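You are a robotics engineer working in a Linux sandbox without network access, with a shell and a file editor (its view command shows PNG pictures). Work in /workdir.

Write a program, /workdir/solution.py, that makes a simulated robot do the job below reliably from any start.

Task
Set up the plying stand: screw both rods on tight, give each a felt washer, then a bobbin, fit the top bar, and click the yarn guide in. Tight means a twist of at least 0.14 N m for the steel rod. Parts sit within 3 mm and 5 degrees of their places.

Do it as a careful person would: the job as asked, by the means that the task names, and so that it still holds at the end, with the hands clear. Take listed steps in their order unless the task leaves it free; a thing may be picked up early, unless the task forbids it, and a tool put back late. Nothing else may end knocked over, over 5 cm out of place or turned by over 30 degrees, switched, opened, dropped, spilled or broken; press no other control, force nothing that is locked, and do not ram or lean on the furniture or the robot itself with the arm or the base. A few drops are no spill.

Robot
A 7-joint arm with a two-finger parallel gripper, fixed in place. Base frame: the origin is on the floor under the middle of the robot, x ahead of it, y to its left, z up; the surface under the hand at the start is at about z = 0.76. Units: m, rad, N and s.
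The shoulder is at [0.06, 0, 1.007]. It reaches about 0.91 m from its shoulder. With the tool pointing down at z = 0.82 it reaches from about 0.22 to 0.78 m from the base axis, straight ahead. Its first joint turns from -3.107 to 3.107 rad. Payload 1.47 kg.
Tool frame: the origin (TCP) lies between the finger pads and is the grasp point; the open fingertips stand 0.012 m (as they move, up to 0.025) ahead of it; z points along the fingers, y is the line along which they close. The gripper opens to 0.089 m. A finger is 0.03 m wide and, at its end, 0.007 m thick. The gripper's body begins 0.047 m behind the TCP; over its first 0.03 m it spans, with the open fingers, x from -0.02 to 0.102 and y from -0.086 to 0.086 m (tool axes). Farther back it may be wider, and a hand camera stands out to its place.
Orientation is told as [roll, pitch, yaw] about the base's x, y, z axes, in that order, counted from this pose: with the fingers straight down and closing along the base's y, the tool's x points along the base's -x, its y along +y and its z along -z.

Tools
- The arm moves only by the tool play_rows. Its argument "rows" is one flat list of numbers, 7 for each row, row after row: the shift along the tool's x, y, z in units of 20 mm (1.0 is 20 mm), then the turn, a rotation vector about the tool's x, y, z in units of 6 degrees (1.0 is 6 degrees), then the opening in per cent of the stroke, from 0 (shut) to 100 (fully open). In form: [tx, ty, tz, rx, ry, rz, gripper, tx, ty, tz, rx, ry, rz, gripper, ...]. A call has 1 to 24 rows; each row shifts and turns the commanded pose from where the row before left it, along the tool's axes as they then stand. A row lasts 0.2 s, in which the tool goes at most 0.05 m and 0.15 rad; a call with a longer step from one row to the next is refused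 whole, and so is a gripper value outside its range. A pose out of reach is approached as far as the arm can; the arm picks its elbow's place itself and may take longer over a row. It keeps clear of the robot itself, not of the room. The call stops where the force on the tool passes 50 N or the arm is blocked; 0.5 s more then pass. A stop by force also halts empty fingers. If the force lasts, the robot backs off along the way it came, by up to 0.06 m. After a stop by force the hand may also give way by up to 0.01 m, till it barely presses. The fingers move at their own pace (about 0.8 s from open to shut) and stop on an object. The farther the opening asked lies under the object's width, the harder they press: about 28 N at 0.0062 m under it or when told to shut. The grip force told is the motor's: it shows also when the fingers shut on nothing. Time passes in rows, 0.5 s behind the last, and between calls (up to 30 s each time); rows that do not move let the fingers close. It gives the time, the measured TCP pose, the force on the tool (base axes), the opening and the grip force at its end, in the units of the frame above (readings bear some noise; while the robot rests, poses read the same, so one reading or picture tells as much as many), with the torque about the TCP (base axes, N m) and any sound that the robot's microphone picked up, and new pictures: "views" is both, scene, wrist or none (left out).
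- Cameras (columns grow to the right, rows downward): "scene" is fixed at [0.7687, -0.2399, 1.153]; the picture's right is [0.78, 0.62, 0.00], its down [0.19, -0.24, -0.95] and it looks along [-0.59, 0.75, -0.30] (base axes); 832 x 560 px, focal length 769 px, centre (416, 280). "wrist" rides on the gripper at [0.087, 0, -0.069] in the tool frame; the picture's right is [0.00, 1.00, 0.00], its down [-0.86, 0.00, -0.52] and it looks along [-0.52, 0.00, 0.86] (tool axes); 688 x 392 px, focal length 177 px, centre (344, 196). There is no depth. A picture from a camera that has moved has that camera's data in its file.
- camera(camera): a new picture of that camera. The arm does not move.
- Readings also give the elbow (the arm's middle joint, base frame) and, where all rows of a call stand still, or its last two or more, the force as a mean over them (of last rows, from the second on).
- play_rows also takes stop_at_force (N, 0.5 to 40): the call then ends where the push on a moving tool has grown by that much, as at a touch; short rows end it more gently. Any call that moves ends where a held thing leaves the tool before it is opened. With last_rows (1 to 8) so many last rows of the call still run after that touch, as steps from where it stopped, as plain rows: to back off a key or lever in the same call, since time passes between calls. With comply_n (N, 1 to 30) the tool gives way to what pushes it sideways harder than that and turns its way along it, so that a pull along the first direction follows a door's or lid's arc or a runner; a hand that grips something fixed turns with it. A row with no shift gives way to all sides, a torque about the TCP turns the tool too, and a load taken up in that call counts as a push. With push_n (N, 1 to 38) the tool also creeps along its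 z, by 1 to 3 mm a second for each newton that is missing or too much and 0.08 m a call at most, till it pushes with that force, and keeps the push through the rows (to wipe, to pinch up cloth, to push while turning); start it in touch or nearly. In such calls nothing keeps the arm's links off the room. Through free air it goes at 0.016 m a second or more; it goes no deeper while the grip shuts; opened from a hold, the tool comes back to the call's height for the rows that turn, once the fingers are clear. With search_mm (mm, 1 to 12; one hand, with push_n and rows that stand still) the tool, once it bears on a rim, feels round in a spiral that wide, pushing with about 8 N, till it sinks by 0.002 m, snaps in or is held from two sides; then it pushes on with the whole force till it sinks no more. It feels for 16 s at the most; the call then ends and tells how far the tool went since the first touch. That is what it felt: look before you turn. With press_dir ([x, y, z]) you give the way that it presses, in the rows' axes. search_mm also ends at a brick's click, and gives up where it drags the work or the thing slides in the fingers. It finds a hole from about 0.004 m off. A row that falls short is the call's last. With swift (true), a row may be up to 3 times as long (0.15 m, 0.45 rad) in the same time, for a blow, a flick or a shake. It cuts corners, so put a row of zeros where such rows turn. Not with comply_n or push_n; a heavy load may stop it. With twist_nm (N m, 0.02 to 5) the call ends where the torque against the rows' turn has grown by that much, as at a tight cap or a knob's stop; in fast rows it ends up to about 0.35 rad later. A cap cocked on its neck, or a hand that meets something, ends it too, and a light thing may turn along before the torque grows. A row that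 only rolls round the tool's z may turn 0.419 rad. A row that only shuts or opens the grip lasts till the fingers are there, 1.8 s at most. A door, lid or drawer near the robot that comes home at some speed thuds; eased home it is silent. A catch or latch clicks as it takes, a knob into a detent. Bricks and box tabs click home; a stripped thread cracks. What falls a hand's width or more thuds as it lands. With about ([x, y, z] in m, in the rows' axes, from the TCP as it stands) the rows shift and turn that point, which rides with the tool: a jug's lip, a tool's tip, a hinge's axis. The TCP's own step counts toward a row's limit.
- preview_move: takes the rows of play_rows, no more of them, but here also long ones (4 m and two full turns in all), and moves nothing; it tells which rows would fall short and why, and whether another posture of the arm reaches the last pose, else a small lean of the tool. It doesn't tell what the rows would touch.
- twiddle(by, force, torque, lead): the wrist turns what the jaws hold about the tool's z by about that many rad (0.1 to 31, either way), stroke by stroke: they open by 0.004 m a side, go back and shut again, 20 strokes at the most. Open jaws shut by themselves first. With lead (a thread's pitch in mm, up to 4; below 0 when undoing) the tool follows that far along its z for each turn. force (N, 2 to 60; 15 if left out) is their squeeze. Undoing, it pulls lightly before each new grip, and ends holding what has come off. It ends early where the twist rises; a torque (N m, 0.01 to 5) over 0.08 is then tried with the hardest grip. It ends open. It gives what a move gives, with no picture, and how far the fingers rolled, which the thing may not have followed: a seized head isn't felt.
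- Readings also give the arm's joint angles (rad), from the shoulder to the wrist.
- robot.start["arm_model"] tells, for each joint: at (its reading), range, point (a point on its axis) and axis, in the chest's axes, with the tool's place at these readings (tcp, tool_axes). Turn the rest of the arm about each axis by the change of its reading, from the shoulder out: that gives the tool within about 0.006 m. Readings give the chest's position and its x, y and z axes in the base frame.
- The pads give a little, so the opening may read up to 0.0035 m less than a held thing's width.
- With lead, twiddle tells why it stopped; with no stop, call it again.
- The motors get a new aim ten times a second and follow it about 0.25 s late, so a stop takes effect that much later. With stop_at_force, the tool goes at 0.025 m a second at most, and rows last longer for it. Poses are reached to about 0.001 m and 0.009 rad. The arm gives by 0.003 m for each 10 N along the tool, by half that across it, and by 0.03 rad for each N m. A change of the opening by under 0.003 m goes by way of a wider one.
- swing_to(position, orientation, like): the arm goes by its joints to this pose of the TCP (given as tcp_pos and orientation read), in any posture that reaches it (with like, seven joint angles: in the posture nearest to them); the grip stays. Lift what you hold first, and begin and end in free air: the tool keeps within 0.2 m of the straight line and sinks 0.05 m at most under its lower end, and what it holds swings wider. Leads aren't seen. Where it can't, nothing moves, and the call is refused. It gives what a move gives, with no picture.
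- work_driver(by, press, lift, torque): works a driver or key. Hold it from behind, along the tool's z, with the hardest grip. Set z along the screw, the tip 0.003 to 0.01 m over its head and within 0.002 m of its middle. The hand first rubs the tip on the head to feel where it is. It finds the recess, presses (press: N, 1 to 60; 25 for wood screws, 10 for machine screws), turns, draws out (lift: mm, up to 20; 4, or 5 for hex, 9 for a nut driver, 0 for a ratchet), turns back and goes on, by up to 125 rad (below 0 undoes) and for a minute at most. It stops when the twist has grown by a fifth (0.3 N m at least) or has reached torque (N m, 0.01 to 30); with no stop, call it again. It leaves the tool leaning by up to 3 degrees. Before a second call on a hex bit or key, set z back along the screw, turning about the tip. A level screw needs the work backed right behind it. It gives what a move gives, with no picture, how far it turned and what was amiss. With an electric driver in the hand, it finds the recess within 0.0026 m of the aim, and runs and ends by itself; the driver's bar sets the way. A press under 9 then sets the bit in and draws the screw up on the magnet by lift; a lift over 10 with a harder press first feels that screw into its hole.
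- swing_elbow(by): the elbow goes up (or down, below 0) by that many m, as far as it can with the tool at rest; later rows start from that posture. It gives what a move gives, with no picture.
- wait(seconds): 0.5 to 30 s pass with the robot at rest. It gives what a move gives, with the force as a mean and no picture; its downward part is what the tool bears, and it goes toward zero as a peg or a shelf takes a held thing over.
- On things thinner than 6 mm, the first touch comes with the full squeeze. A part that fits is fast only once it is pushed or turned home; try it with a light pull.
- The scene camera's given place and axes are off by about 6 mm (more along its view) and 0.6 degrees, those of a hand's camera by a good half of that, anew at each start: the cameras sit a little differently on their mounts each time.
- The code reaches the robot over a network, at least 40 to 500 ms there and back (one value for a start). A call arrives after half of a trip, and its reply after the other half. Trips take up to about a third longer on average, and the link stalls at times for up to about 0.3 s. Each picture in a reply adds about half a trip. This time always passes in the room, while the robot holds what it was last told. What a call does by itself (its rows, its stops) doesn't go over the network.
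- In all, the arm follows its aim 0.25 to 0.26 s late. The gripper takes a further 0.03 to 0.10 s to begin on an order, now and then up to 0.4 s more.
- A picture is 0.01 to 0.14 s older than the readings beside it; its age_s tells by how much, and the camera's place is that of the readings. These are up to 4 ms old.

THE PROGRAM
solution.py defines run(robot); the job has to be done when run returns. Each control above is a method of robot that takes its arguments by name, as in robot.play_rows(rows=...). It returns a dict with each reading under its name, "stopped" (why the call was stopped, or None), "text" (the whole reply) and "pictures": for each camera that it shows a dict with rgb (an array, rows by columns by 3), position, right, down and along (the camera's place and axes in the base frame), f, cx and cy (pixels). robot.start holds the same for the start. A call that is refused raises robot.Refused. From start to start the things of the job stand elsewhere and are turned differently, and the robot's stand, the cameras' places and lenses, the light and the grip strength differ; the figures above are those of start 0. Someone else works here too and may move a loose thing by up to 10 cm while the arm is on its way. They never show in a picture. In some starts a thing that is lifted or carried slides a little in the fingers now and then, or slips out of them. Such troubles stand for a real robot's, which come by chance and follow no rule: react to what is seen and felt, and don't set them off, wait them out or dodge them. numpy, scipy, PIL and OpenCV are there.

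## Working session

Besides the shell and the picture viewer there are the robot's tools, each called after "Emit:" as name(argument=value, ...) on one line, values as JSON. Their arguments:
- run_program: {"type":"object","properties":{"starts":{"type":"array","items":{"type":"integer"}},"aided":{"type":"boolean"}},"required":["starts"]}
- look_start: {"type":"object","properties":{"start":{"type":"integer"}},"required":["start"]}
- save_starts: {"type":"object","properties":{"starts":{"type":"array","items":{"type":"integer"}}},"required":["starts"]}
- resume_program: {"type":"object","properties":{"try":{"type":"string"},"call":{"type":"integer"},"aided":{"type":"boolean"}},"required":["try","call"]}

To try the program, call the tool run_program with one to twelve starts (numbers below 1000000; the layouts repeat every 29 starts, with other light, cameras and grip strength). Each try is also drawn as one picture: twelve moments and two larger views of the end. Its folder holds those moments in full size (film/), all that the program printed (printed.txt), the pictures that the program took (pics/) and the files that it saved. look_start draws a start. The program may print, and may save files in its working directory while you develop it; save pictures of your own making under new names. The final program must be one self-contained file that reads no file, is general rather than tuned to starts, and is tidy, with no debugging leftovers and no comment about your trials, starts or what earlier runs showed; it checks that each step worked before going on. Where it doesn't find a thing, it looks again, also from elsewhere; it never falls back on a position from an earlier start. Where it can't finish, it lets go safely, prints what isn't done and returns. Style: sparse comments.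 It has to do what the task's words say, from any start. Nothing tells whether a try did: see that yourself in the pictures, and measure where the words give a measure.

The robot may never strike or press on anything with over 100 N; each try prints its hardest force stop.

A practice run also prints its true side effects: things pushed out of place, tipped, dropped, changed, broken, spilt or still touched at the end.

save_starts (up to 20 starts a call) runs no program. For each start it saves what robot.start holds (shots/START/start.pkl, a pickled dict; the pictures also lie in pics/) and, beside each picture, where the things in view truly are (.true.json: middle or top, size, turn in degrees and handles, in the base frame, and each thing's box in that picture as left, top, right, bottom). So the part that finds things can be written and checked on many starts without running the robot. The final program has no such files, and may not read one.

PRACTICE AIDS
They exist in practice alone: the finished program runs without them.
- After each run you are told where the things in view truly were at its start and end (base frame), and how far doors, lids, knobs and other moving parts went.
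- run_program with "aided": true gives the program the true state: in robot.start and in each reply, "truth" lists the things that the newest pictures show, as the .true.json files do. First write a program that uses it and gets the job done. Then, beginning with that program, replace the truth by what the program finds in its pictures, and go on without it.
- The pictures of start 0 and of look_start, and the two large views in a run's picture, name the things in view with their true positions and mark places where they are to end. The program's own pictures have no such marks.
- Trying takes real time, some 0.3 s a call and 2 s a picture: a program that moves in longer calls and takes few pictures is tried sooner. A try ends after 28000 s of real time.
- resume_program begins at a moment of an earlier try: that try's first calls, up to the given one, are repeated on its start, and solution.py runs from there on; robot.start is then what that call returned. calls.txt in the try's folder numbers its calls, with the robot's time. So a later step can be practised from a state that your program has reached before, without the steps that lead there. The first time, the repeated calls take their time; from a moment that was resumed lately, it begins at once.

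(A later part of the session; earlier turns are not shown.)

```bash
cd /workdir; ls; wc -l src/*.py dev/*.py; cat src/a_geometry.py src/b_parts.py
```

```text
__pycache__
crop.py
dev
mont.py
old
pics
runs
shots
solution.py
src
start0
summ.py
summ.txt
v
   215 src/a_geometry.py
   117 src/b_parts.py
    63 src/c_arm.py
    92 src/d1_view.py
   156 src/d2_tracker.py
   154 src/d3_scene.py
   520 src/e_job.py
    12 dev/basemoves.py
    21 dev/calib.py
    17 dev/data.py
    17 dev/det1.py
    26 dev/e1.py
    34 dev/e2.py
    30 dev/e3.py
    28 dev/e4.py
    29 dev/e5.py
    50 dev/e6.py
    25 dev/e7.py
    54 dev/fake.py
    46 dev/feas.py
    28 dev/feas2.py
    18 dev/g1.py
    66 dev/hook.py
    24 dev/lay.py
     4 dev/lib.py
     8 dev/looks.py
    38 dev/m0.py
    58 dev/m1.py
    53 dev/m2.py
    12 dev/moves.py
    22 dev/rect.py
    53 dev/replay1.py
    20 dev/rl.py
    21 dev/sil.py
    17 dev/tight.py
    14 dev/tile.py
     8 dev/tr.py
    15 dev/truth.py
    66 dev/truthscene.py
  2251 total
"""Set up the plying stand: rods, felt washers, bobbins, top bar and yarn guide."""
from dataclasses import dataclass, replace
from functools import partial

import cv2
import numpy as np
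from scipy import linalg, ndimage
from scipy.spatial.transform import Rotation

rad = np.radians
UP = np.array([0.0, 0.0, 1.0])
FLIP = np.diag([1.0, -1.0, -1.0])
SHOULDER = np.array([0.06, 0.0])

TABLE = 0.76
BASE_TOP = 0.789
STUD_TOP = 0.798
FOOT_TOP = 0.805
ROD_SHOULDER = 0.924
ROD_TOP = 0.945
STUDS = ((0.05, 0.016), (-0.05, 0.016))
SOCKET = (0.0, -0.036)


class Trouble(Exception):
    """A step did not go as planned."""


def wrap(angle):
    return (angle + np.pi) % (2 * np.pi) - np.pi


def spin(angle):
    c, s = np.cos(angle), np.sin(angle)
    return np.array([[c, -s], [s, c]])


def bearing(points):
    points = np.asarray(points)
    return np.arctan2(points[..., 1] - SHOULDER[1], points[..., 0] - SHOULDER[0])


def lookout(side, radius=0.47, turn=0.0):
    """A pose high over the table, at this bearing, from which the hand camera sees the work."""
    return np.r_[SHOULDER + radius * np.array([np.cos(side), np.sin(side)]), 1.1, side + turn, 0, -0.35]


# A pose is [x, y, z, heading, roll, tilt] of the TCP. The heading points to the camera's
# side of the hand, and a positive tilt leans the hand back to that side.
def axes_of(poses):
    angles = np.asarray(poses)[..., 3:]
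    return Rotation.from_euler("ZXY", angles.reshape(-1, 3)).as_matrix().reshape(*angles.shape, 3) @ FLIP


def pose_for(point, grip, heading, tilt=0.0, roll=0.0):
    """The poses that put the tool-frame point grip at point."""
    angles = np.stack(np.broadcast_arrays(heading, roll, tilt), -1).astype(float)
    poses = np.concatenate([np.zeros_like(angles), angles], -1)
    poses[..., :3] = point - axes_of(poses) @ grip
    return poses


def hold_for(grip, tilt, height):
    """A part's place in the tool frame when it is gripped upright, at this height on it."""
    local = np.eye(4)
    local[:3, :3] = axes_of([0, 0, 0, 0, 0, tilt]).T
    local[:3, 3] = grip - height * local[:3, 2]
    return local


def holding(local, point, headings, rolls=0.0):
    """The poses in which a part held at local stands on point, turned and rolled so."""
    angles = np.stack(np.broadcast_arrays(headings, rolls), -1).reshape(-1, 2)
    axes = Rotation.from_euler("ZX", angles).as_matrix() @ local[:3, :3].T
    return np.column_stack([point - axes @ local[:3, 3], Rotation.from_matrix(axes @ FLIP).as_euler("ZXY")])


def swivel(poses):
    """The heading as the wrist has it: counted from straight away from the robot."""
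    return wrap(poses[..., 3] - bearing(poses))


def raised(poses, height):
    return poses + np.r_[0, 0, height, 0, 0, 0]


def swung(poses, angles, limit=np.inf):
    """The poses swung round the robot by these angles, and drawn in to a distance of limit."""
    side = bearing(poses) + angles
    radius = np.minimum(limit, np.linalg.norm(poses[:, :2] - SHOULDER, axis=1))
    return np.column_stack([SHOULDER[0] + radius * np.cos(side), SHOULDER[1] + radius * np.sin(side),
                            poses[:, 2], poses[:, 3] + angles, poses[:, 4:]])


def between(keys, step=0.04, turn=0.12):
    """Poses along the key poses, swinging round the robot so that the wrist stays in range."""
    keys = np.array(keys, float)
    side = np.unwrap(bearing(keys))
    polar = np.column_stack([side, np.linalg.norm(keys[:, :2] - SHOULDER, axis=1), keys[:, 2],
                             wrap(keys[:, 3] - side), keys[:, 4:]])
    path = [polar[:1]]
    for a, b in zip(polar, polar[1:]):
        d = b - a
        length = np.linalg.norm([d[0] * max(a[1], b[1]), d[1], d[2]])
        count = int(np.ceil(max(length / step, np.linalg.norm([d[0] + d[3], d[4], d[5]]) / turn) - 1e-6))
        path.append(np.linspace(a, b, count + 1)[1:])
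    side, radius, z, heading, roll, tilt = np.vstack(path).T
    return np.column_stack([SHOULDER[0] + radius * np.cos(side), SHOULDER[1] + radius * np.sin(side),
                            z, side + heading, roll, tilt])


class Kinematics:
    """How comfortably the arm reaches poses with its elbow up."""

    FREE = [0, 1, 3, 4, 5, 6]

    def __init__(self, start):
        model = start["arm_model"]
        chest = np.array(start["chest position"])
        self.at, self.axis = np.array(model["at"]), np.array(model["axis"])
        self.point, self.tcp = np.array(model["point"]) + chest, np.array(model["tcp"]) + chest
        self.tool = np.array(model["tool_axes"]).T

    def forward(self, q):
        turn, shift = np.tile(np.eye(3), (len(q), 1, 1)), np.zeros((len(q), 3))
        axes, points = [], []
        for j in range(7):
            axes.append(turn @ self.axis[j])
            points.append(turn @ self.point[j] + shift)
            joint = Rotation.from_rotvec(axes[j] * (q[:, j:j + 1] - self.at[j])).as_matrix()
            turn, shift = joint @ turn, np.einsum("nij,nj->ni", joint, shift - points[j]) + points[j]
        tcp = turn @ self.tcp + shift
        jacobian = np.stack([np.hstack([np.cross(a, tcp - p), a]) for a, p in zip(axes, points)], -1)
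        return tcp, turn @ self.tool, jacobian

    def solve(self, poses):
        side, axes = bearing(poses), axes_of(poses)
        q = np.tile([0.0, 0.4, 0.0, 1.5, 0.0, 1.3, 0.0], (len(poses), 1))
        q[:, 0], q[:, 6] = side, wrap(side - poses[:, 3])
        for _ in range(14):
            tcp, tool, jacobian = self.forward(q)
            error = np.hstack([poses[:, :3] - tcp,
                               Rotation.from_matrix(axes @ tool.transpose(0, 2, 1)).as_rotvec()])
            j = jacobian[:, :, self.FREE]
            jt = j.transpose(0, 2, 1)
            step = np.linalg.solve(jt @ j + 1e-4 * np.eye(6), jt @ error[..., None])[..., 0]
            q[:, self.FREE] += step / np.maximum(1, np.abs(step).max(1, keepdims=True) / 0.5)
        return q, np.linalg.norm(error, axis=1) < 0.002

    def room(self, poses):
        """Joint travel left before a stretched elbow, a straight wrist or a limit (rad)."""
        q, solved = self.solve(poses.reshape(-1, 6))
        left = np.min([q[:, 3] - 0.42, 2.95 - q[:, 3], 2.6 - np.abs(q[:, 4]), q[:, 5] - 0.15,
                       2.9 - q[:, 5], 2.95 - np.abs(q[:, 6])], axis=0)
        return np.where(solved, left, -1.0).reshape(poses.shape[:-1])


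def fingertip(gap):
    return np.interp(gap, [0.022, 0.038, 0.058, 0.089], [0.025, 0.024, 0.0212, 0.012])


def prism(outline, half_width):
    """Points on the sides of an extruded polygon, as (across, along the extrusion, z)."""
    corners = np.array(outline, float)
    edge = np.vstack([np.linspace(a, b, int(np.linalg.norm(b - a) / 9) + 2)[1:]
                      for a, b in zip(corners, np.roll(corners, -1, 0))])
    layers = np.linspace(-half_width, half_width, 2 * int(half_width / 9) + 3)
    return np.array([(u, v, z) for u, z in edge for v in layers]) / 1000


def hand_pieces(gap):
    """The surfaces of the fingers, body, plug, camera and wrist in the tool frame."""
    half, tip = 500 * gap, 1000 * fingertip(gap)
    finger = prism([(half, tip), (half + 7, tip), (half + 14, tip - 25), (half + 22, tip - 45),
                    (51 + 0.78 * half, -38 - 0.6 * half), (50, -90), (half, tip - 45)], 15)[:, [1, 0, 2]]
    ring = np.linspace(0, 2 * np.pi, 24, endpoint=False)
    wrist = [np.column_stack([r * np.cos(ring), r * np.sin(ring), 0 * ring + z])
             for r, z in ((0.045, -0.15), (0.05, -0.175), (0.08, -0.2), (0.125, -0.25))]
    return [finger, finger * [1, -1, 1],
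            prism([(-22, -47), (22, -47), (36, -145), (-36, -145)], 50),
            prism([(-33, -80), (-55, -80), (-55, -120), (-33, -120)], 16),
            prism([(75, -83), (96, -66), (107, -85), (86, -101), (36, -130), (36, -118)], 14),
            *wrist]


def hand_points(gap):
    return np.vstack(hand_pieces(gap))


def block(centre, top, radius=0.0, half=(0.0, 0.0), yaw=0.0):
    """An obstacle: a rounded rectangle that stands on the table."""
    return [centre[0], centre[1], yaw, half[0], half[1], radius, top]


def clearance(poses, points, blocks, enough=0.04):
    """The least distance from the tool-frame points to the obstacles, for each pose."""
    flat = poses.reshape(-1, 6)
    cloud = (points @ axes_of(flat).transpose(0, 2, 1) + flat[:, None, :3]).astype(np.float32)
    least = np.full(cloud.shape[:2], enough, np.float32)
    for x, y, yaw, half_x, half_y, radius, top in blocks:
        span = np.hypot(half_x, half_y) + radius + enough
        near = (cloud[..., 2] < top + enough) & (np.abs(cloud[..., 0] - x) < span)
        p = cloud[near]
        local = np.abs((p[:, :2] - (x, y)) @ spin(yaw)) - (half_x, half_y)
        aside = np.linalg.norm(np.maximum(local, 0), axis=1) + np.minimum(local.max(1), 0) - radius
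        above = p[:, 2] - top
        distance = np.where((aside > 0) & (above > 0), np.hypot(aside, above), np.maximum(aside, above))
        least[near] = np.minimum(least[near], distance)
    return least.min(1).reshape(poses.shape[:-1])


def pad_point(tilt, gap, depth):
    """The point between the pads that leaves their lowest corner depth below it."""
    x = np.clip(0.02 * np.sin(tilt), -0.006, 0.006)
    return np.array([x, 0, fingertip(gap) - (depth - (0.015 - abs(x)) * abs(np.sin(tilt))) / np.cos(tilt)])


@dataclass
class Solid:
    """An upright cylinder or box in a part's frame.

    The cue is the colour that marks it out. Of its outline the pictures are searched for the
    top, the bottom, the sides, and the crease between the top face and the near side.
    """
    low: float
    high: float
    radius: float = 0.0
    half: tuple = (0.0, 0.0)
    at: tuple = (0.0, 0.0)
    cue: str = ""
    edges: str = "top bottom sides"

    def rim(self):
        """Points round the solid, their outward normals and their spacing."""
        if self.radius:
            turn = np.linspace(0, 2 * np.pi, 36, endpoint=False)
            normals = np.column_stack([np.cos(turn), np.sin(turn)])
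            return self.at + self.radius * normals, normals, self.radius * turn[1]
        points, normals = [], []
        for normal in np.array([(1, 0), (0, 1), (-1, 0), (0, -1)]):
            reach = np.abs(normal[::-1]) @ self.half - 0.006
            for along in np.linspace(-reach, reach, int(2 * reach / 0.004) + 1):
                points.append(normal * self.half + along * normal[::-1])
                normals.append(normal)
        return np.array(points) + self.at, np.array(normals, float), 0.004

    def shell(self):
        points = self.rim()[0][::3]
        return np.vstack([np.column_stack([points, np.full(len(points), z)]) for z in (self.low, self.high)])

    def outline(self, eye):
        """The edges that show from eye, as rows of point, tangent, outward normal and spacing."""
        points, normals, spacing = self.rim()
        facing = np.sum((eye[:2] - points) * normals, axis=1) > 0
        above = eye[2] > self.high
        rims = {"top": (self.high, facing != above), "crease": (self.high, facing & above),
                "bottom": (self.low, facing != (eye[2] < self.low))}
        rows = [(*p, z, -n[1] * spacing, n[0] * spacing, 0, *n, 0)
                for name, (z, shown) in rims.items() if name in self.edges
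                for p, n in zip(points[shown], normals[shown])]
        towards = eye[:2] - self.at
        if "sides" in self.edges and 0 < self.radius < np.linalg.norm(towards):
            heights = np.arange(self.low + 0.002, self.high - 0.001, 0.004)
            for sign in (-1, 1):
                n = spin(sign * np.arccos(self.radius / np.linalg.norm(towards))) @ towards / np.linalg.norm(towards)
                rows += [(*(self.at + self.radius * n), z, 0, 0, 0.004, *n, 0) for z in heights]
        return np.reshape(rows, (-1, 3, 3))

    def hides(self, eye, points):
        """Whether the solid stands between the eye and these points, or nearly so."""
        ray = points - eye
        slab = (np.array([[self.low], [self.high]]) - eye[2]) / (ray[:, 2] + 1e-9)
        enter, leave = np.maximum(slab.min(0), 0), np.minimum(slab.max(0), 1 - 0.002 / np.linalg.norm(ray, axis=1))
        nearest = ray[:, :2] @ (self.at - eye[:2]) / (np.sum(ray[:, :2] ** 2, axis=1) + 1e-12)
        passes = eye[:2] + np.stack([enter, np.clip(nearest, enter, leave), leave])[..., None] * ray[:, :2]
        aside = np.linalg.norm(np.maximum(np.abs(passes - self.at) - self.half, 0), axis=-1).min(0)
        return (enter < leave) & (aside < self.radius + 0.0015)


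def disc(height, radius, at=(0.0, 0.0), cue="dark"):
    return Solid(height, height, radius, at=at, cue=cue, edges="top crease")


SOLIDS = {
    "base": [Solid(0, 0.029, half=(0.1, 0.055), cue="wood", edges="top crease"),
             disc(0.029, 0.0093, SOCKET, "brass"), disc(0.029, 0.0048, SOCKET),
             *[Solid(0.029, 0.038, 0.004, at=stud) for stud in STUDS]],
    "board": [Solid(0, 0.018, half=(0.055, 0.085), cue="bright", edges="top crease")],
    "rod": [Solid(0.0007, 0.0155, 0.0122, cue="dull", edges="bottom sides"), disc(0.0153, 0.0122, cue="brass"),
            Solid(0.016, 0.135, 0.005), Solid(0.135, 0.156, 0.003)],
    "washer": [Solid(0.0005, 0.0055, 0.0187, cue="red")],
    "bobbin": [Solid(0.0925, 0.0995, 0.0288, cue="pale"), Solid(0.008, 0.092, 0.0244, cue="purple", edges="sides"),
               Solid(0.0005, 0.0072, 0.0288, cue="pale")],
    "bar": [Solid(0, 0.014, half=(0.068, 0.011), cue="bright", edges="top crease"),
            disc(0.014, 0.0037, (-0.05, 0)), disc(0.014, 0.0037, (0.05, 0))],
    "guide": [Solid(0.015, 0.066, 0.009, cue="red", edges="bottom sides"),
              Solid(0, 0.014, 0.004), Solid(0.066, 0.092, 0.0105)],
}
HAND = "hand"


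def placement(x, y, z, yaw=0.0):
    matrix = np.eye(4)
    matrix[:2, :2], matrix[:3, 3] = spin(yaw), (x, y, z)
    return matrix


def yaw_of(matrix):
    return np.arctan2(matrix[1, 0], matrix[0, 0])


def apply(matrix, points):
    return np.asarray(points) @ matrix[:3, :3].T + matrix[:3, 3]


@dataclass(eq=False)
class Part:
    """A thing and its place on its holder: another thing, the hand, or none if it stands loose."""
    kind: str
    holder: object = None
    local: np.ndarray = None

    @property
    def solids(self):
        return SOLIDS[self.kind]

    @property
    def height(self):
        return max(solid.high for solid in self.solids)

    def shell(self):
        return np.vstack([solid.shell() for solid in self.solids])
```

```bash
cd /workdir; cat src/c_arm.py src/d1_view.py
```

```text
class Arm:
    """The robot's moves, in terms of poses, and its latest readings."""

    STROKE = 0.089

    def __init__(self, robot):
        self.robot = robot
        self.kinematics = Kinematics(robot.start)
        self.opening = self.STROKE
        self.sounds = ""
        self.read(robot.start)

    def read(self, reply):
        self.reply = reply
        self.axes = Rotation.from_euler("xyz", reply["orientation"]).as_matrix() @ np.diag([-1.0, 1, -1])
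        self.pose = np.r_[reply["tcp_pos"], Rotation.from_matrix(self.axes @ FLIP).as_euler("ZXY")]
        self.tool = np.vstack([np.column_stack([self.axes, self.pose[:3]]), (0, 0, 0, 1)])
        self.gap = reply["finger_gap"]
        self.sounds += str(reply.get("heard", ""))

    def at(self, point):
        return self.pose[:3] + self.axes @ point

    def play(self, path, **options):
        """Follows the path from its first pose on; False if the call was stopped."""
        axes = axes_of(path)
        back = axes[:-1].transpose(0, 2, 1)
        shift = np.einsum("nij,nj->ni", back, np.diff(path[:, :3], axis=0)) / 0.02
        turn = Rotation.from_matrix(back @ axes[1:]).as_rotvec() / rad(6)
        rows = np.column_stack([shift, turn, np.full(len(shift), 100 * self.opening / self.STROKE)])
        for first in range(0, len(rows), 24):
            self.read(self.robot.play_rows(rows=rows[first:first + 24].ravel().tolist(), **options))
            if self.reply["stopped"] or "out of reach" in self.reply["text"]:
                return False
        return True

    def shift(self, by, step=0.02, **options):
        count = max(1, int(np.ceil(np.linalg.norm(by) / step)))
        return self.play(np.linspace(self.pose, self.pose + np.r_[by, 0, 0, 0], count + 1), **options)

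    def settle(self, pose):
        """Makes up the last small error exactly, in the present posture."""
        if (np.linalg.norm(pose[:3] - self.pose[:3]) > 0.02
                or Rotation.from_matrix(axes_of(pose).T @ self.axes).magnitude() > 0.15):
            raise Trouble("the hand did not get to its place")
        self.swing(pose, self.reply["joint angles"])

    def swing(self, pose, like):
        orientation = Rotation.from_matrix(axes_of(pose) @ np.diag([-1.0, 1, -1])).as_euler("xyz")
        self.read(self.robot.swing_to(position=pose[:3].tolist(), orientation=orientation.tolist(), like=list(like)))

    def grip(self, opening):
        self.opening = opening
        self.play(np.array([self.pose, self.pose]))

    def rest(self):
        self.read(self.robot.wait(seconds=0.5))

    def twist(self, point):
        """The torque on the hand about the vertical through point."""
        return self.reply["ft_torque"][2] + np.cross(self.pose[:3] - point, self.reply["ft_force"])[2]


# Mixes of red, green and blue that fall off from the inside of a thing to its outside.
CUES = {
    "wood": [(1, 0, -1)],
    "brass": [(0, 1, -1)],
    "dull": [(0, 0, -1)],
    "red": [(1, -1, 0)],
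    "purple": [(0, -1, 1)],
    "pale": [(0, 0.6, 0), (0, 1, -1)],
    "bright": [(0.3, 0.3, 0)],
    "dark": [(-0.5, -0.5, 0)],
}


def sample(image, pixels):
    x, y = np.moveaxis(np.clip(pixels, -1e4, 1e4).astype(np.float32), -1, 0)
    return cv2.remap(image, x, y, cv2.INTER_LINEAR)


class View:
    """A picture; mount is the correction (shift and turn) to its camera's given place."""

    def __init__(self, picture, mount=np.zeros(6)):
        image = picture["rgb"].astype(np.float32)
        flat = image[::4, ::4].reshape(-1, 3)
        light = flat.mean(1)
        grey = flat[(np.ptp(flat, axis=1) < 0.22 * light) & (light > 30) & (light < 200)]
        self.image = image * (grey.mean() / grey.mean(0) if len(grey) > 100 else np.float32(1))
        self.free = np.pad(np.ones(np.subtract(image.shape[:2], 8), np.uint8), 4)
        self.given = np.column_stack([picture["right"], picture["down"], picture["along"]]), picture["position"]
        self.focus, self.centre = picture["f"], np.array([picture["cx"], picture["cy"]]) - 0.5
        self.adjust(mount)

    def adjust(self, mount):
        axes, place = self.given
        self.axes, self.eye = axes @ Rotation.from_rotvec(mount[3:]).as_matrix(), place + axes @ mount[:3]

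    def project(self, points):
        local = (points - self.eye) @ self.axes
        return self.centre + self.focus * local[..., :2] / np.maximum(local[..., 2:], 1e-3)

    def cast(self, pixels, height):
        """Where the rays through these pixels meet the level at this height."""
        rays = np.column_stack([(pixels - self.centre) / self.focus, np.ones(len(pixels))]) @ self.axes.T
        return self.eye + rays * (height - self.eye[2]) / np.minimum(rays[:, 2:], -1e-3)

    def mask_hand(self, tool, gap):
        left, right, body = hand_pieces(gap)[:3]
        for piece in (left, right, body + (0.003, 0, 0.005)):
            points = apply(tool, piece)
            corners = self.project(points[(points - self.eye) @ self.axes[:, 2] > 0.015])
            cv2.fillConvexPoly(self.free, cv2.convexHull(corners.round().astype(np.int32)), 0)

    def shows(self, points):
        return sample(self.free, self.project(points)[None])[0] > 0

    def crossings(self, pixels, normals, cue, reach):
        """The colour steps within reach along each normal: their offsets and strengths."""
        steps = np.arange(-round(2 * reach) - 2, round(2 * reach) + 3) / 2
        line = pixels[:, None] + steps[:, None] * normals[:, None]
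        aside = normals[:, None, ::-1] * (1, -1)
        colours = sum(sample(self.image, line + k * aside) for k in (-1, 0, 1)) / 3
        fall = -2 * ndimage.gaussian_filter1d(colours, 1.2, axis=1, order=1, mode="nearest")
        fall = (fall @ np.transpose(CUES[cue])).max(-1)
        before, here, after = fall[:, :-2], fall[:, 1:-1], fall[:, 2:]
        peak = (here >= before) & (here > after) & (here > 3)
        offsets = steps[1:-1] + 0.25 * (before - after) / np.minimum(before - 2 * here + after, -1e-6) * peak
        return offsets, peak * here ** 2 / (here ** 2 + 8 ** 2)

    def proposals(self, face, around, span, count):
        """Likely places (x, y, yaw) of a level face, from its rim in a view from straight above."""
        cell, size = 0.003, int(np.hypot(*face.half) / 0.003 + face.radius / 0.003) + 2
        ticks = np.arange(-span - size * cell, span + size * cell, cell)
        grid = np.stack(np.broadcast_arrays(around[0] + ticks, around[1] + ticks[:, None], TABLE + face.high), -1)
        pixels = self.project(grid)
        plan = sample(self.image @ np.float32(CUES[face.cue][0]), pixels)
        slope = np.dstack([ndimage.gaussian_filter(plan, 1.2, order=order) for order in ((0, 1), (1, 0))])
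        slope *= sample(cv2.erode(self.free, np.ones((5, 5))), pixels)[..., None]
        slope /= -np.linalg.norm(slope, axis=2, keepdims=True) - 4
        points, normals, _ = face.rim()
        yaws = [0.0] if face.radius else rad(np.arange(0, 180, 4))
        scores = []
        for yaw in yaws:
            pattern = np.zeros((2 * size + 1, 2 * size + 1, 2), np.float32)
            column, row = (points @ spin(yaw).T / cell).round().astype(int).T + size
            pattern[row, column] = normals @ spin(yaw).T
            scores.append(cv2.matchTemplate(slope, pattern, cv2.TM_CCORR) / len(points))
        best, turn = np.max(scores, axis=0), np.argmax(scores, axis=0)
        peaks = np.argwhere((best == ndimage.maximum_filter(best, 9)) & (best > 0.25))
        return [(*grid[row + size, column + size, :2], yaws[turn[row, column]])
                for row, column in sorted(peaks, key=lambda peak: -best[tuple(peak)])[:count]]
```

```bash
cd /workdir; cat src/d2_tracker.py src/d3_scene.py
```

```text
class Tracker:
    """A Kalman filter for the camera's mounting and the parts' places, fed by edges in pictures.

    Each has six entries in the state, a shift and a turn, in the axes of what holds it.
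    """

    def __init__(self, arm, parts):
        self.arm, self.parts = arm, parts
        self.mount = np.zeros(6)
        self.spread = np.zeros((6 * len(parts) + 6,) * 2)
        self.spread[:6, :6] = np.diag([0.003] * 3 + [0.006] * 3) ** 2

    def frame(self, part):
        if part is None or part is HAND:
            return np.eye(4) if part is None else self.arm.tool
        return self.frame(part.holder) @ part.local

    def root(self, part):
        return part if part.holder in (None, HAND) else self.root(part.holder)

    def family(self, body):
        return [part for part in self.parts if self.root(part) is body]

    def placed(self):
        return [part for part in self.parts if self.root(part).local is not None]

    def slot(self, part):
        first = 6 * self.parts.index(part) + 6
        return slice(first, first + 6)

    def state(self):
        return self.mount, self.spread.copy(), [(part.holder, part.local) for part in self.parts]

    def restore(self, state):
        self.mount, self.spread = state[0], state[1].copy()
        for part, place in zip(self.parts, state[2]):
            part.holder, part.local = place

    def set_place(self, part, local, shift, turn, pivot=0.0):
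        part.local = local
        self.spread[self.slot(part)] = self.spread[:, self.slot(part)] = 0
        self.loosen(part, shift, turn, pivot)

    def loosen(self, part, shift, turn, pivot=0.0):
        """Adds doubt: mm along the part's own axes, and degrees about a point on its axis."""
        axes = part.local[:3, :3]
        modes = np.block([[axes, np.cross(axes.T, -pivot * axes[:, 2]).T], [0 * axes, axes]])
        modes *= np.r_[np.multiply(shift, 0.001), rad(turn)]
        self.spread[self.slot(part), self.slot(part)] += modes @ modes.T

    def nudge(self, step):
        self.mount = self.mount + step[:6]
        for part in self.placed():
            shift, turn = step[self.slot(part)].reshape(2, 3)
            part.local = part.local.copy()
            part.local[:3, 3] += shift
            part.local[:3, :3] = Rotation.from_rotvec(turn).as_matrix() @ part.local[:3, :3]

    def gradient(self, part, points, ways):
        """How the state moves these points of the part along these directions."""
        rows = np.zeros((len(points), len(self.spread)))
        while part not in (None, HAND):
            axes = self.frame(part.holder)[:3, :3]
            lever = points - self.frame(part)[:3, 3]
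            rows[:, self.slot(part)] = np.hstack([ways @ axes, np.cross(lever, ways) @ axes])
            part = part.holder
        return rows

    def feel(self, part, height):
        """Takes in that the part's underside was felt at this height."""
        origin = self.frame(part)[:3, 3]
        row = self.gradient(part, origin[None], UP[None])[0]
        gain = self.spread @ row / (row @ self.spread @ row + 0.0005 ** 2)
        self.spread -= np.outer(gain, row @ self.spread)
        self.nudge(gain * (height - origin[2]))

    def marks(self, view, parts):
        """For each solid, the pixels of its edges in view, their normals, gradients and weights."""
        view.adjust(self.mount)
        owners, rows = [], []
        for part in parts:
            frame = self.frame(part)
            for solid in (solid for solid in part.solids if solid.cue):
                owners.append((part, solid))
                rows.append(solid.outline(apply(np.linalg.inv(frame), view.eye)) @ frame[:3, :3].T)
                rows[-1][:, 0] += frame[:3, 3]
        index = np.repeat(np.arange(len(rows)), [len(group) for group in rows])
        points, tangents, outward = np.vstack(rows).transpose(1, 0, 2)
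        pixels = view.project(points)
        shown = view.shows(points)
        for part in self.placed():
            back = np.linalg.inv(self.frame(part))
            for solid in (solid for solid in part.solids if solid.high > solid.low):
                own = np.array([p is part and s is solid for p, s in owners])[index]
                shown[shown] = own[shown] | ~solid.hides(apply(back, view.eye), apply(back, points[shown]))
        along = view.project(points + tangents / 10) - pixels
        length = np.linalg.norm(along, axis=1) + 1e-9
        normals = along[:, ::-1] * (1, -1) / length[:, None]
        normals *= np.sign(np.sum(normals * (view.project(points + outward / 1000) - pixels), axis=1))[:, None]
        local = (points - view.eye) @ view.axes
        pull = np.column_stack([view.focus * normals, -np.sum(normals * (pixels - view.centre), axis=1)])
        pull /= local[:, 2:]
        marks = []
        for number, (part, solid) in enumerate(owners):
            mine = shown & (index == number)
            if 10 * length[mine].sum() > 8:
                gradient = self.gradient(part, points[mine], pull[mine] @ view.axes.T)
                gradient[:, :6] = -np.hstack([pull[mine], np.cross(local[mine], pull[mine])])
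                marks.append((part, solid, pixels[mine], normals[mine], gradient, np.minimum(1, 10 * length[mine] / 3)))
        return marks

    def fit(self, view, parts):
        """Moves the estimate onto the picture's edges. Gives the share of the outline that was
        found, and how much of the outline is in view."""
        size, total, narrowing = len(self.spread), np.zeros(len(self.spread)), 1.5
        for _ in range(3):
            marks = self.marks(view, parts) if parts else []
            if not marks:
                return 0.0, 0.0
            # Each solid may also look a little swollen or shifted in one picture.
            slack = [np.column_stack([0.3 * np.ones(len(mark[3])), 0.12 * mark[3]]) for mark in marks]
            rows = np.hstack([np.vstack([mark[4] for mark in marks]), linalg.block_diag(*slack)])
            prior = linalg.block_diag(self.spread, np.eye(3 * len(marks)))
            doubt = np.sqrt(np.sum(rows @ prior * rows, axis=1)).clip(0, 8)
            reach = 2.5 + 2 * narrowing * doubt.max()
            found = [view.crossings(pixels, normals, solid.cue, reach) for _, solid, pixels, normals, *_ in marks]
            offsets, strengths = (np.vstack(half) for half in zip(*found))
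            weights = np.concatenate([mark[5] for mark in marks])
            start = np.r_[total, np.zeros(3 * len(marks))]
            step = np.zeros(len(prior))
            for _ in range(4):
                width = np.maximum(0.8, narrowing * doubt)
                narrowing *= 0.72
                trust = strengths * np.exp(-0.5 * ((offsets - (rows @ step)[:, None]) / width[:, None]) ** 2)
                offset, trust = offsets[np.arange(len(rows)), trust.argmax(1)], trust.max(1)
                weighted = rows.T * weights * trust / (0.5 * width) ** 2
                posterior = np.linalg.solve(np.eye(len(prior)) + prior @ weighted @ rows, prior)
                step = posterior @ weighted @ (offset + rows @ start) - start
            self.nudge(step[:size])
            total += step[:size]
        self.spread = (posterior + posterior.T)[:size, :size] / 2
        ends = np.cumsum([0] + [len(mark[5]) for mark in marks[:-1]])
        amounts = np.add.reduceat(weights, ends)
        return np.average(np.add.reduceat(weights * trust, ends) / amounts, weights=amounts ** 0.5), amounts.sum()

    def fit_all(self, views, parts):
        shares, amounts = np.transpose([self.fit(view, parts) for view in views])
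        return shares @ amounts / (amounts.sum() + 1e-9), amounts.sum()

    def trial(self, views, parts):
        state = self.state()
        result = self.fit_all(views, parts)
        self.restore(state)
        return result


BOARD_SEATS = {
    "rod": [(-0.03, 0.06, 0.018), (0.03, 0.06, 0.018)],
    "washer": [(-0.0345, 0, 0.026), (0.0345, 0, 0.026)],
    "guide": [(0, -0.06, 0.004)],
}
PLAY_MM = {"rod": 0.2, "washer": 1.0, "bobbin": 0.7, "bar": 0.4, "guide": 0.4}
SWAY_DEGREES = {"rod": (0.2, 0.4, 0), "washer": (1.5, 1.5, 0), "bobbin": (0.4, 0.8, 0),
                "bar": (0.3, 0.8, 0.3), "guide": (1, 1, 0)}
SEEN = 0.45


def work_bearing(start):
    """The direction of the job: where the first pictures show purple yarn and red felt."""
    yarn, felt = [], []
    for view in map(View, start["pictures"].values()):
        red, green, blue = cv2.split(cv2.blur(view.image, (5, 5)))
        for points, mask in ((yarn, np.minimum(red, blue) > 1.5 * green + 12), (felt, red > green + blue + 60)):
            cast = view.cast(np.argwhere(mask)[:, ::-1], TABLE + 0.04)
            points.extend(cast[np.linalg.norm(cast[:, :2] - SHOULDER, axis=1) < 0.85])
    middles = [np.mean(points, axis=0) for points in (yarn, felt) if points]
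    return bearing(np.mean(middles or [start["tcp_pos"]], axis=0))


class Scene(Tracker):
    """Where the parts are, as far as the hand camera has shown it."""

    def __init__(self, robot, arm):
        self.robot, self.view = robot, None
        self.base, self.board = Part("base"), Part("board")
        kinds = ("bobbin", "bobbin", "bar", "rod", "rod", "washer", "washer", "guide")
        super().__init__(arm, [self.board, self.base, *map(Part, kinds)])
        for kind, seats in BOARD_SEATS.items():
            for part, seat in zip(self.of_kind(kind), seats):
                self.seat(part, self.board, seat)

    @property
    def held(self):
        return next((part for part in self.parts if part.holder is HAND), None)

    def of_kind(self, kind):
        return [part for part in self.parts if part.kind == kind]

    def bodies(self):
        return [part for part in self.placed() if part.holder is None]

    def on_base(self, seat, z):
        return apply(self.frame(self.base), (*seat, z - TABLE))

    def blocks(self, without=()):
        return [block(apply(frame, (*solid.at, 0)), frame[2, 3] + solid.high, solid.radius, solid.half, yaw_of(frame))
                for part in self.placed() if part not in without and part.holder is not HAND
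                for frame in [self.frame(part)] for solid in part.solids if solid.high > solid.low]

    def seat(self, part, holder, seat, yaw=0.0):
        part.holder = holder
        self.set_place(part, placement(*seat, yaw), (PLAY_MM[part.kind], PLAY_MM[part.kind], 0.2), (0, 0, 0))

    def stand(self, part, x, y, yaw):
        part.holder = None
        self.set_place(part, placement(x, y, TABLE, yaw), (0, 0, 0), (0, 0, 0))
        self.jog(part, 3)

    def jog(self, body, mm):
        """Allows for a loose body having shifted and turned on the table."""
        self.loosen(body, (mm, mm, 0), (0, 0, 0 if body.solids[0].radius else 0.8 * mm))

    def take(self, part, height):
        grip = apply(np.linalg.inv(self.arm.tool) @ self.frame(part), height * UP) * (1, 0, 1)
        part.holder = HAND
        self.set_place(part, hold_for(grip, self.arm.pose[5], height), (0.8, 0.3, 1.2), SWAY_DEGREES[part.kind], height)

    def slide(self, part, by, doubt=2.0):
        """Allows for the held part having slid down, and swung a little, in the fingers."""
        part.local = part.local @ placement(0, 0, -by)
        self.loosen(part, np.multiply((0.2, 0, 1.2), doubt), np.multiply(SWAY_DEGREES[part.kind], doubt), part.height)

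    def snap(self):
        self.view = View(self.robot.camera(camera="wrist")["pictures"]["wrist"], self.mount)
        self.view.mask_hand(self.arm.tool, self.arm.gap)
        return self.view

    def overlaps(self, body):
        """Whether the body's middle lies inside another's footprint."""
        return any(np.all(np.abs(apply(np.linalg.inv(other.local), body.local[:3, 3])[:2])
                          < np.add(other.solids[0].half, other.solids[0].radius))
                   for other in self.bodies() if other is not body)

    def locate(self, body, views, around, span, least):
        """Searches the table for a body that fits better than least; True if one was found."""
        before, best, tried = self.state(), (least, None), []
        for view in views:
            view.adjust(self.mount)
            for x, y, yaw in view.proposals(body.solids[0], around, span, 3):
                if all(np.hypot(x - a, y - b) > 0.008 or abs(np.sin(yaw - c)) > 0.1 for a, b, c in tried):
                    tried += [(x, y, yaw), (x, y, yaw + np.pi)][:1 + (body in (self.base, self.board))]
        for place in tried:
            self.stand(body, *place)
            if not self.overlaps(body):
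                share, amount = self.fit_all(views, self.family(body))
                if share * amount / (amount + 10) > best[0]:
                    best = share * amount / (amount + 10), self.state()
            self.restore(before)
        self.restore(best[1] or before)
        return best[1] is not None

    def account(self, views, around, parts):
        """Checks these parts against the pictures and seeks the strays; gives those not found."""
        missing = []
        for part in parts:
            share = self.trial(views, self.family(part) or [part])[0] if part in self.placed() else 0
            if share < 0.6 and not self.locate(part, views, around, 0.5, max(SEEN, share + 0.1)) and share < SEEN:
                missing.append(part)
        return missing

    def explain(self, body, changes):
        """Adopts a change to the body if it makes it fit the picture clearly better."""
        before, family = self.state(), self.family(body)
        share, amount = self.trial([self.view], family)
        best = share + 0.04, before
        for change in changes if amount > 15 and share < 0.75 else ():
            change()
            result = self.trial([self.view], family)[0]
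            if result > best[0]:
                share, best = result, (result, self.state())
            self.restore(before)
        self.restore(best[1])
        return share, amount

    def look(self):
        """Brings the estimate up to a new picture."""
        view, shown, moved = self.snap(), [], None
        for body in self.bodies():
            self.jog(body, 0.2)
            share, amount = self.explain(body, [lambda: self.jog(body, 3)])
            if share < 0.6 and amount > 30 and self.locate(body, [view], body.local[:2, 3], 0.12, max(0.55, share + 0.15)):
                moved = body
            elif share > 0.3:
                shown += self.family(body)
        if self.held:
            self.explain(self.held, [partial(self.slide, self.held, by) for by in np.arange(0.002, 0.025, 0.005)])
            shown.append(self.held)
        self.fit(view, shown)
        if moved:
            raise Trouble(f"the {moved.kind} has been moved")

    def sees(self, part):
        return self.trial([self.view], self.family(part) or [part])[0] > 0.35

    def misses(self, part):
        """Whether the part ought to show in the last picture and does not."""
        share, amount = self.trial([self.view], self.family(part) or [part])
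        return amount > 15 and share < 0.3
```

```bash
cd /workdir; sed -n 1,290p src/e_job.py
```

```text
@dataclass
class Grasp:
    """How a part is taken: the grip's height on it and its width there, the opening to come
    with, how far the pads reach below the grip, the lift that must be in reach, and the tilt."""
    height: float
    width: float
    opening: float
    depth: float
    lift: float
    tilt: float = 0.0

    @property
    def point(self):
        return pad_point(self.tilt, self.width, self.depth)

    @property
    def hold(self):
        return hold_for(self.point, self.tilt, self.height)

    def tilted(self, *degrees, **changes):
        return [replace(self, tilt=tilt, **changes) for tilt in rad(degrees)]


SHAFT = Grasp(0.127, 0.010, 0.030, 0.024, 0.10)
FOOT = Grasp(0.013, 0.025, 0.040, 0.0105, 0.10, rad(39))
RING = Grasp(0.0815, 0.021, 0.031, 0.022, 0.07)
GRASPS = {
    "rod": SHAFT.tilted(0, -12, -20, -28, -36),
    "washer": Grasp(0.003, 0.038, 0.052, 0.0075, 0.10).tilted(0, -12, -20, -28),
    "bobbin": Grasp(0.096, 0.058, 0.076, 0.019, 0.12).tilted(0, -12, -20, -28),
    "bar": Grasp(0.009, 0.022, 0.036, 0.0065, 0.10).tilted(0, -10, 10, -20, 20, -30, -36),
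    "guide": RING.tilted(10, -10, 20, -20) + RING.tilted(10, -10, 0, -5, 5, -8, depth=0.011),
}
HEADINGS = rad(np.arange(-175, 180, 5))
PITCH = 0.00125
TURN = 2 * np.pi
TIGHT = 0.14
HOVER = 0.035

# Ways across: how far out they may run, and by what angle they step aside at the ends.
DETOURS = [(0.9, 0), (0.62, 0), (0.54, 0), (0.46, 0), (0.58, 0.12), (0.58, -0.12), (0.58, 0.22), (0.58, -0.22)]
# Rounds of viewpoints: degrees aside of the work's bearing, distance out, degrees of turn.
VIEWPOINTS = [[(-12, 0.5, 70), (0, 0.47, 0), (12, 0.5, -70)],
              [(32, 0.52, 0), (0, 0.58, 0), (-32, 0.52, 0)],
              [(-22, 0.38, 0), (22, 0.38, 0), (0, 0.56, 140)]]


class Handling:
    """Looking, carrying, taking and inserting, for any of the parts."""

    def __init__(self, robot):
        self.arm = Arm(robot)
        self.scene = Scene(robot, self.arm)
        self.side = work_bearing(robot.start)
        self.grasp = self.source = None

    def survey(self, parts):
        """Looks over the table, from ever other places, till these parts are accounted for."""
        arm, scene = self.arm, self.scene
        for viewpoints in VIEWPOINTS:
            views = []
            for aside, radius, turn in viewpoints:
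                pose = lookout(self.side + rad(aside), radius, rad(turn))
                if scene.held or arm.pose[2] < ROD_TOP + 0.07:
                    self.travel(pose)
                else:
                    arm.swing(pose, arm.kinematics.solve(pose[None])[0][0].tolist())
                views.append(scene.snap())
            parts = scene.account(views, lookout(self.side, 0.55), parts)
            if not parts:
                return
        raise Trouble(f"the {parts[0].kind} is nowhere to be seen")

    def merit(self, poses, grasp, lift, without=()):
        """Above zero where the hand has room and reach, 1 where it has plenty of both."""
        room = self.arm.kinematics.room
        reach = np.minimum(room(poses) - 0.05, room(raised(poses, lift)))
        space = clearance(poses, hand_points(grasp.opening), self.scene.blocks(without)) - 0.002
        return np.minimum(np.tanh(reach / 0.3), np.tanh(space / 0.01))

    def highest(self, pose, level):
        """The pose raised towards level, as far as the arm reaches."""
        ladder = np.linspace(pose, raised(pose, max(0, level - pose[2])), 24)
        return ladder[max(0, np.cumprod(self.arm.kinematics.room(ladder) > 0.03).sum() - 1)]

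    def travel(self, goal, opening=None):
        """Goes to the goal over the top of everything, or round it where reach demands that."""
        arm, held = self.arm, self.scene.held
        points = hand_points(max(arm.gap, opening or 0))
        if held:
            points = np.vstack([points, apply(held.local, held.shell())])
        level = ROD_TOP + HOVER - (points @ axes_of([arm.pose, goal]).transpose(0, 2, 1))[..., 2].min()
        tops = np.array([self.highest(arm.pose, level), self.highest(goal, level)])
        best, route, blocks = 0.003, None, self.scene.blocks()
        for limit, aside in DETOURS:
            steps = swung(tops, aside * (tops[:, 2] < level - 0.01))
            vias = swung(steps, 0, limit)
            vias[:, 2] = np.maximum(vias[:, 2], level)
            vias[:, 4:] *= bool(held) or limit > 0.8
            keys = [tops[0], steps[0], *vias, steps[1], tops[1]]
            path = between(keys, step=0.015)
            if arm.kinematics.room(path)[1:].min(initial=1) > 0:
                space = clearance(path, points, blocks, 0.025).min()
                if space > best + 0.001:
                    best, route = space, keys
                if space > 0.02:
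                    break
        if route is None:
            raise Trouble("no free way for the hand")
        clear = arm.play(between([arm.pose, *route[:3]]))
        arm.opening = opening or arm.opening
        if not (clear and arm.play(between([arm.pose, *route[3:], goal]))):
            raise Trouble("the arm was stopped on its way")
        arm.settle(goal)

    def descend(self, point, goal, force=4):
        """Lowers a tool-frame point onto the goal, easing off sideways rubs; gives the height left."""
        arm = self.arm
        for _ in range(12):
            before = arm.at(point)
            arrived = arm.shift(np.r_[np.clip(goal[:2] - before[:2], -0.001, 0.001), goal[2] - before[2]],
                                step=0.005, stop_at_force=force)
            if arrived or before[2] - arm.at(point)[2] < 0.001:
                break
        return arm.at(point)[2] - goal[2]

    def pick_options(self, part, grasp):
        """The poses in which the part could be taken so, and their merits."""
        frame = self.scene.frame(part)
        headings, rolls = bearing(frame[:3, 3]) + HEADINGS, 0.0
        if part.kind == "bar":
            headings, rolls = yaw_of(frame) + rad([[0], [180]]), rad([0, -6, 6, -12, 12])
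        if part.kind == "guide":
            headings = yaw_of(frame) + rad([-90, 90])
        poses = pose_for(apply(frame, grasp.height * UP), grasp.point, headings, grasp.tilt, rolls).reshape(-1, 6)
        return poses, self.merit(poses, grasp, grasp.lift, (part, part.holder)) - 2 * np.abs(poses[:, 4])

    def choose_grasp(self, part, placing):
        """The grasp that serves best both for taking the part and for placing it."""
        best, choice = 0, None
        for rank, grasp in enumerate(GRASPS[part.kind]):
            if best > 0.95 ** rank:
                break
            merit = 0.95 ** rank * min(self.pick_options(part, grasp)[1].max(), placing(grasp))
            if merit > best:
                best, choice = merit, grasp
        if choice is None:
            raise Trouble(f"no way to take the {part.kind} to its place")
        return choice

    def reach_round(self, part, grasp, pose):
        """Brings the open fingers down on both sides of the part, by sight."""
        arm, scene = self.arm, self.scene
        yaw = yaw_of(scene.frame(part))

        def spot():
            return apply(scene.frame(part), grasp.height * UP)

        self.travel(raised(pose, min(grasp.lift, part.height - grasp.height + grasp.depth + 0.025)), grasp.opening)
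        scene.look()
        if not scene.sees(scene.root(part) if part.kind == "rod" else part):
            raise Trouble(f"the {part.kind} is not where it was")
        heading = pose[3] + wrap(yaw_of(scene.frame(part)) - yaw)
        arm.settle(pose_for(np.r_[spot()[:2], arm.at(grasp.point)[2]], grasp.point, heading, grasp.tilt, pose[4]))
        if self.descend(grasp.point, spot(), 3) > 0.003:
            raise Trouble(f"the hand met something near the {part.kind}")
        scene.look()
        error = spot() - arm.at(grasp.point)
        if np.linalg.norm(error) > 0.005:
            raise Trouble(f"the {part.kind} is not between the fingers")
        if np.linalg.norm(error) > 0.001:
            arm.shift(error)

    def shut(self, part):
        self.arm.grip(0)
        if not self.grips():
            raise Trouble(f"the fingers missed the {part.kind}")

    def grips(self):
        return -0.004 < self.arm.gap - self.grasp.width < 0.003

    def pick(self, part, placing):
        self.grasp = self.choose_grasp(part, placing)
        poses, merits = self.pick_options(part, self.grasp)
        self.reach_round(part, self.grasp, poses[merits.argmax()])
        self.shut(part)
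        self.source = self.arm.pose
        self.scene.take(part, self.grasp.height)
        self.arm.shift(0.03 * UP, step=0.008)
        self.check_hold()
        self.scene.look()
        self.scene.slide(part, 0, 0.7)

    def check_hold(self):
        if not self.grips():
            raise Trouble(f"the {self.scene.held.kind} slipped out of the fingers")

    def place_poses(self, hold, seat, height, turns=None, rolls=0.0):
        """Poses that put a held part's underside at height over a seat, turned so against the base."""
        point = self.scene.on_base(seat, height)
        headings = bearing(point) + HEADINGS if turns is None else yaw_of(self.scene.base.local) + turns
        return holding(hold, point, headings, rolls)

    def present(self, seat, entry, turn, roll=0.0):
        """Holds the part just over the entry to its seat, aligned by sight."""
        arm, scene = self.arm, self.scene
        part = scene.held

        def over(gap):
            return self.place_poses(part.local, seat, entry + gap, turn, roll)[0]

        goal = over(HOVER)
        if np.linalg.norm(goal[:2] - arm.pose[:2]) > 0.015 or abs(wrap(goal[3] - arm.pose[3])) > 0.1:
            self.travel(self.highest(over(0.015), goal[2]))
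            self.check_hold()
            scene.look()
            arm.settle(np.r_[over(0)[:2], arm.pose[2], over(0)[3:]])
            if self.descend(part.local[:3, 3], scene.on_base(seat, entry + 0.008), 3) > 0.002:
                scene.feel(part, entry)
        arm.shift(max(0, over(0.008)[2] - arm.pose[2]) * UP, step=0.01)
        self.check_hold()
        scene.look()
        if scene.misses(scene.base) or scene.misses(part):
            raise Trouble(f"the {part.kind} is not seen over its place")
        arm.settle(over(0.003))

    def lower(self, seat, entry, end, force=4):
        """Lowers the held part from over entry to end, or till it bears; gives the height it got to."""
        scene = self.scene
        height = end + self.descend(scene.held.local[:3, 3], scene.on_base(seat, end), force)
        self.check_hold()
        if height > entry - 0.002:
            scene.feel(scene.held, entry)
        scene.jog(scene.base, 0.7)
        scene.slide(scene.held, 0, 0.4)
        return height

    def insert(self, seat, entry, end, turn, roll=0.0):
        """Threads the held part from entry down to end, trying around where it catches."""
        offsets = [(0, 0)] * 2 + [spin(angle) @ (0.0011, 0) for angle in rad([0, 180, 60, 240, 120, 300])]
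        for offset in offsets:
            self.present(np.add(seat, offset), entry, turn, roll)
            if self.lower(np.add(seat, offset), entry, end) < end + min(0.012, (entry - end) / 2):
                return
        raise Trouble(f"the {self.scene.held.kind} does not go on")

    def release(self, seat, height, turn=0.0):
        self.arm.grip(self.grasp.opening)
        self.scene.seat(self.scene.held, self.scene.base, (*seat, height - TABLE), turn)

    def recover(self, part):
        """Frees the hand unless it still holds the part, and takes stock of the table."""
        arm, scene = self.arm, self.scene
        if part is scene.held and not self.grips():
            part.holder = part.local = None
        if not scene.held and not arm.opening:
            arm.grip(self.grasp.opening)
        strays = [part] if part.holder not in (HAND, scene.base) and part not in scene.bodies() else []
        if not scene.held:
            self.survey(scene.bodies() + strays)

    def let_go(self):
        """Sets down what the hand holds where it was taken, and opens the fingers."""
        arm, scene = self.arm, self.scene
        if scene.held:
            self.travel(raised(self.source, 0.04))
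            self.descend(np.zeros(3), self.source[:3], 3)
            scene.held.local, scene.held.holder = scene.frame(scene.held), None
        if not arm.opening:
            arm.grip(self.grasp.opening)

    def withdraw(self):
        self.travel(lookout(self.side))


class Job(Handling):
    """The steps of setting up the stand."""

    def __init__(self, robot):
        super().__init__(robot)
        self.turned = {}

    def arc(self, poses, grasp, lift, without, limit):
        """The longest run of these headings that the hand can sweep clockwise, from its start."""
        runs, count = ndimage.label((self.merit(poses, grasp, lift, without) > 0.25) & (np.abs(HEADINGS) < limit))
        return max((poses[runs == run][::-1] for run in range(1, count + 1)), key=len, default=poses[:0])

    def shaft_arc(self, rod, stud, hold):
```

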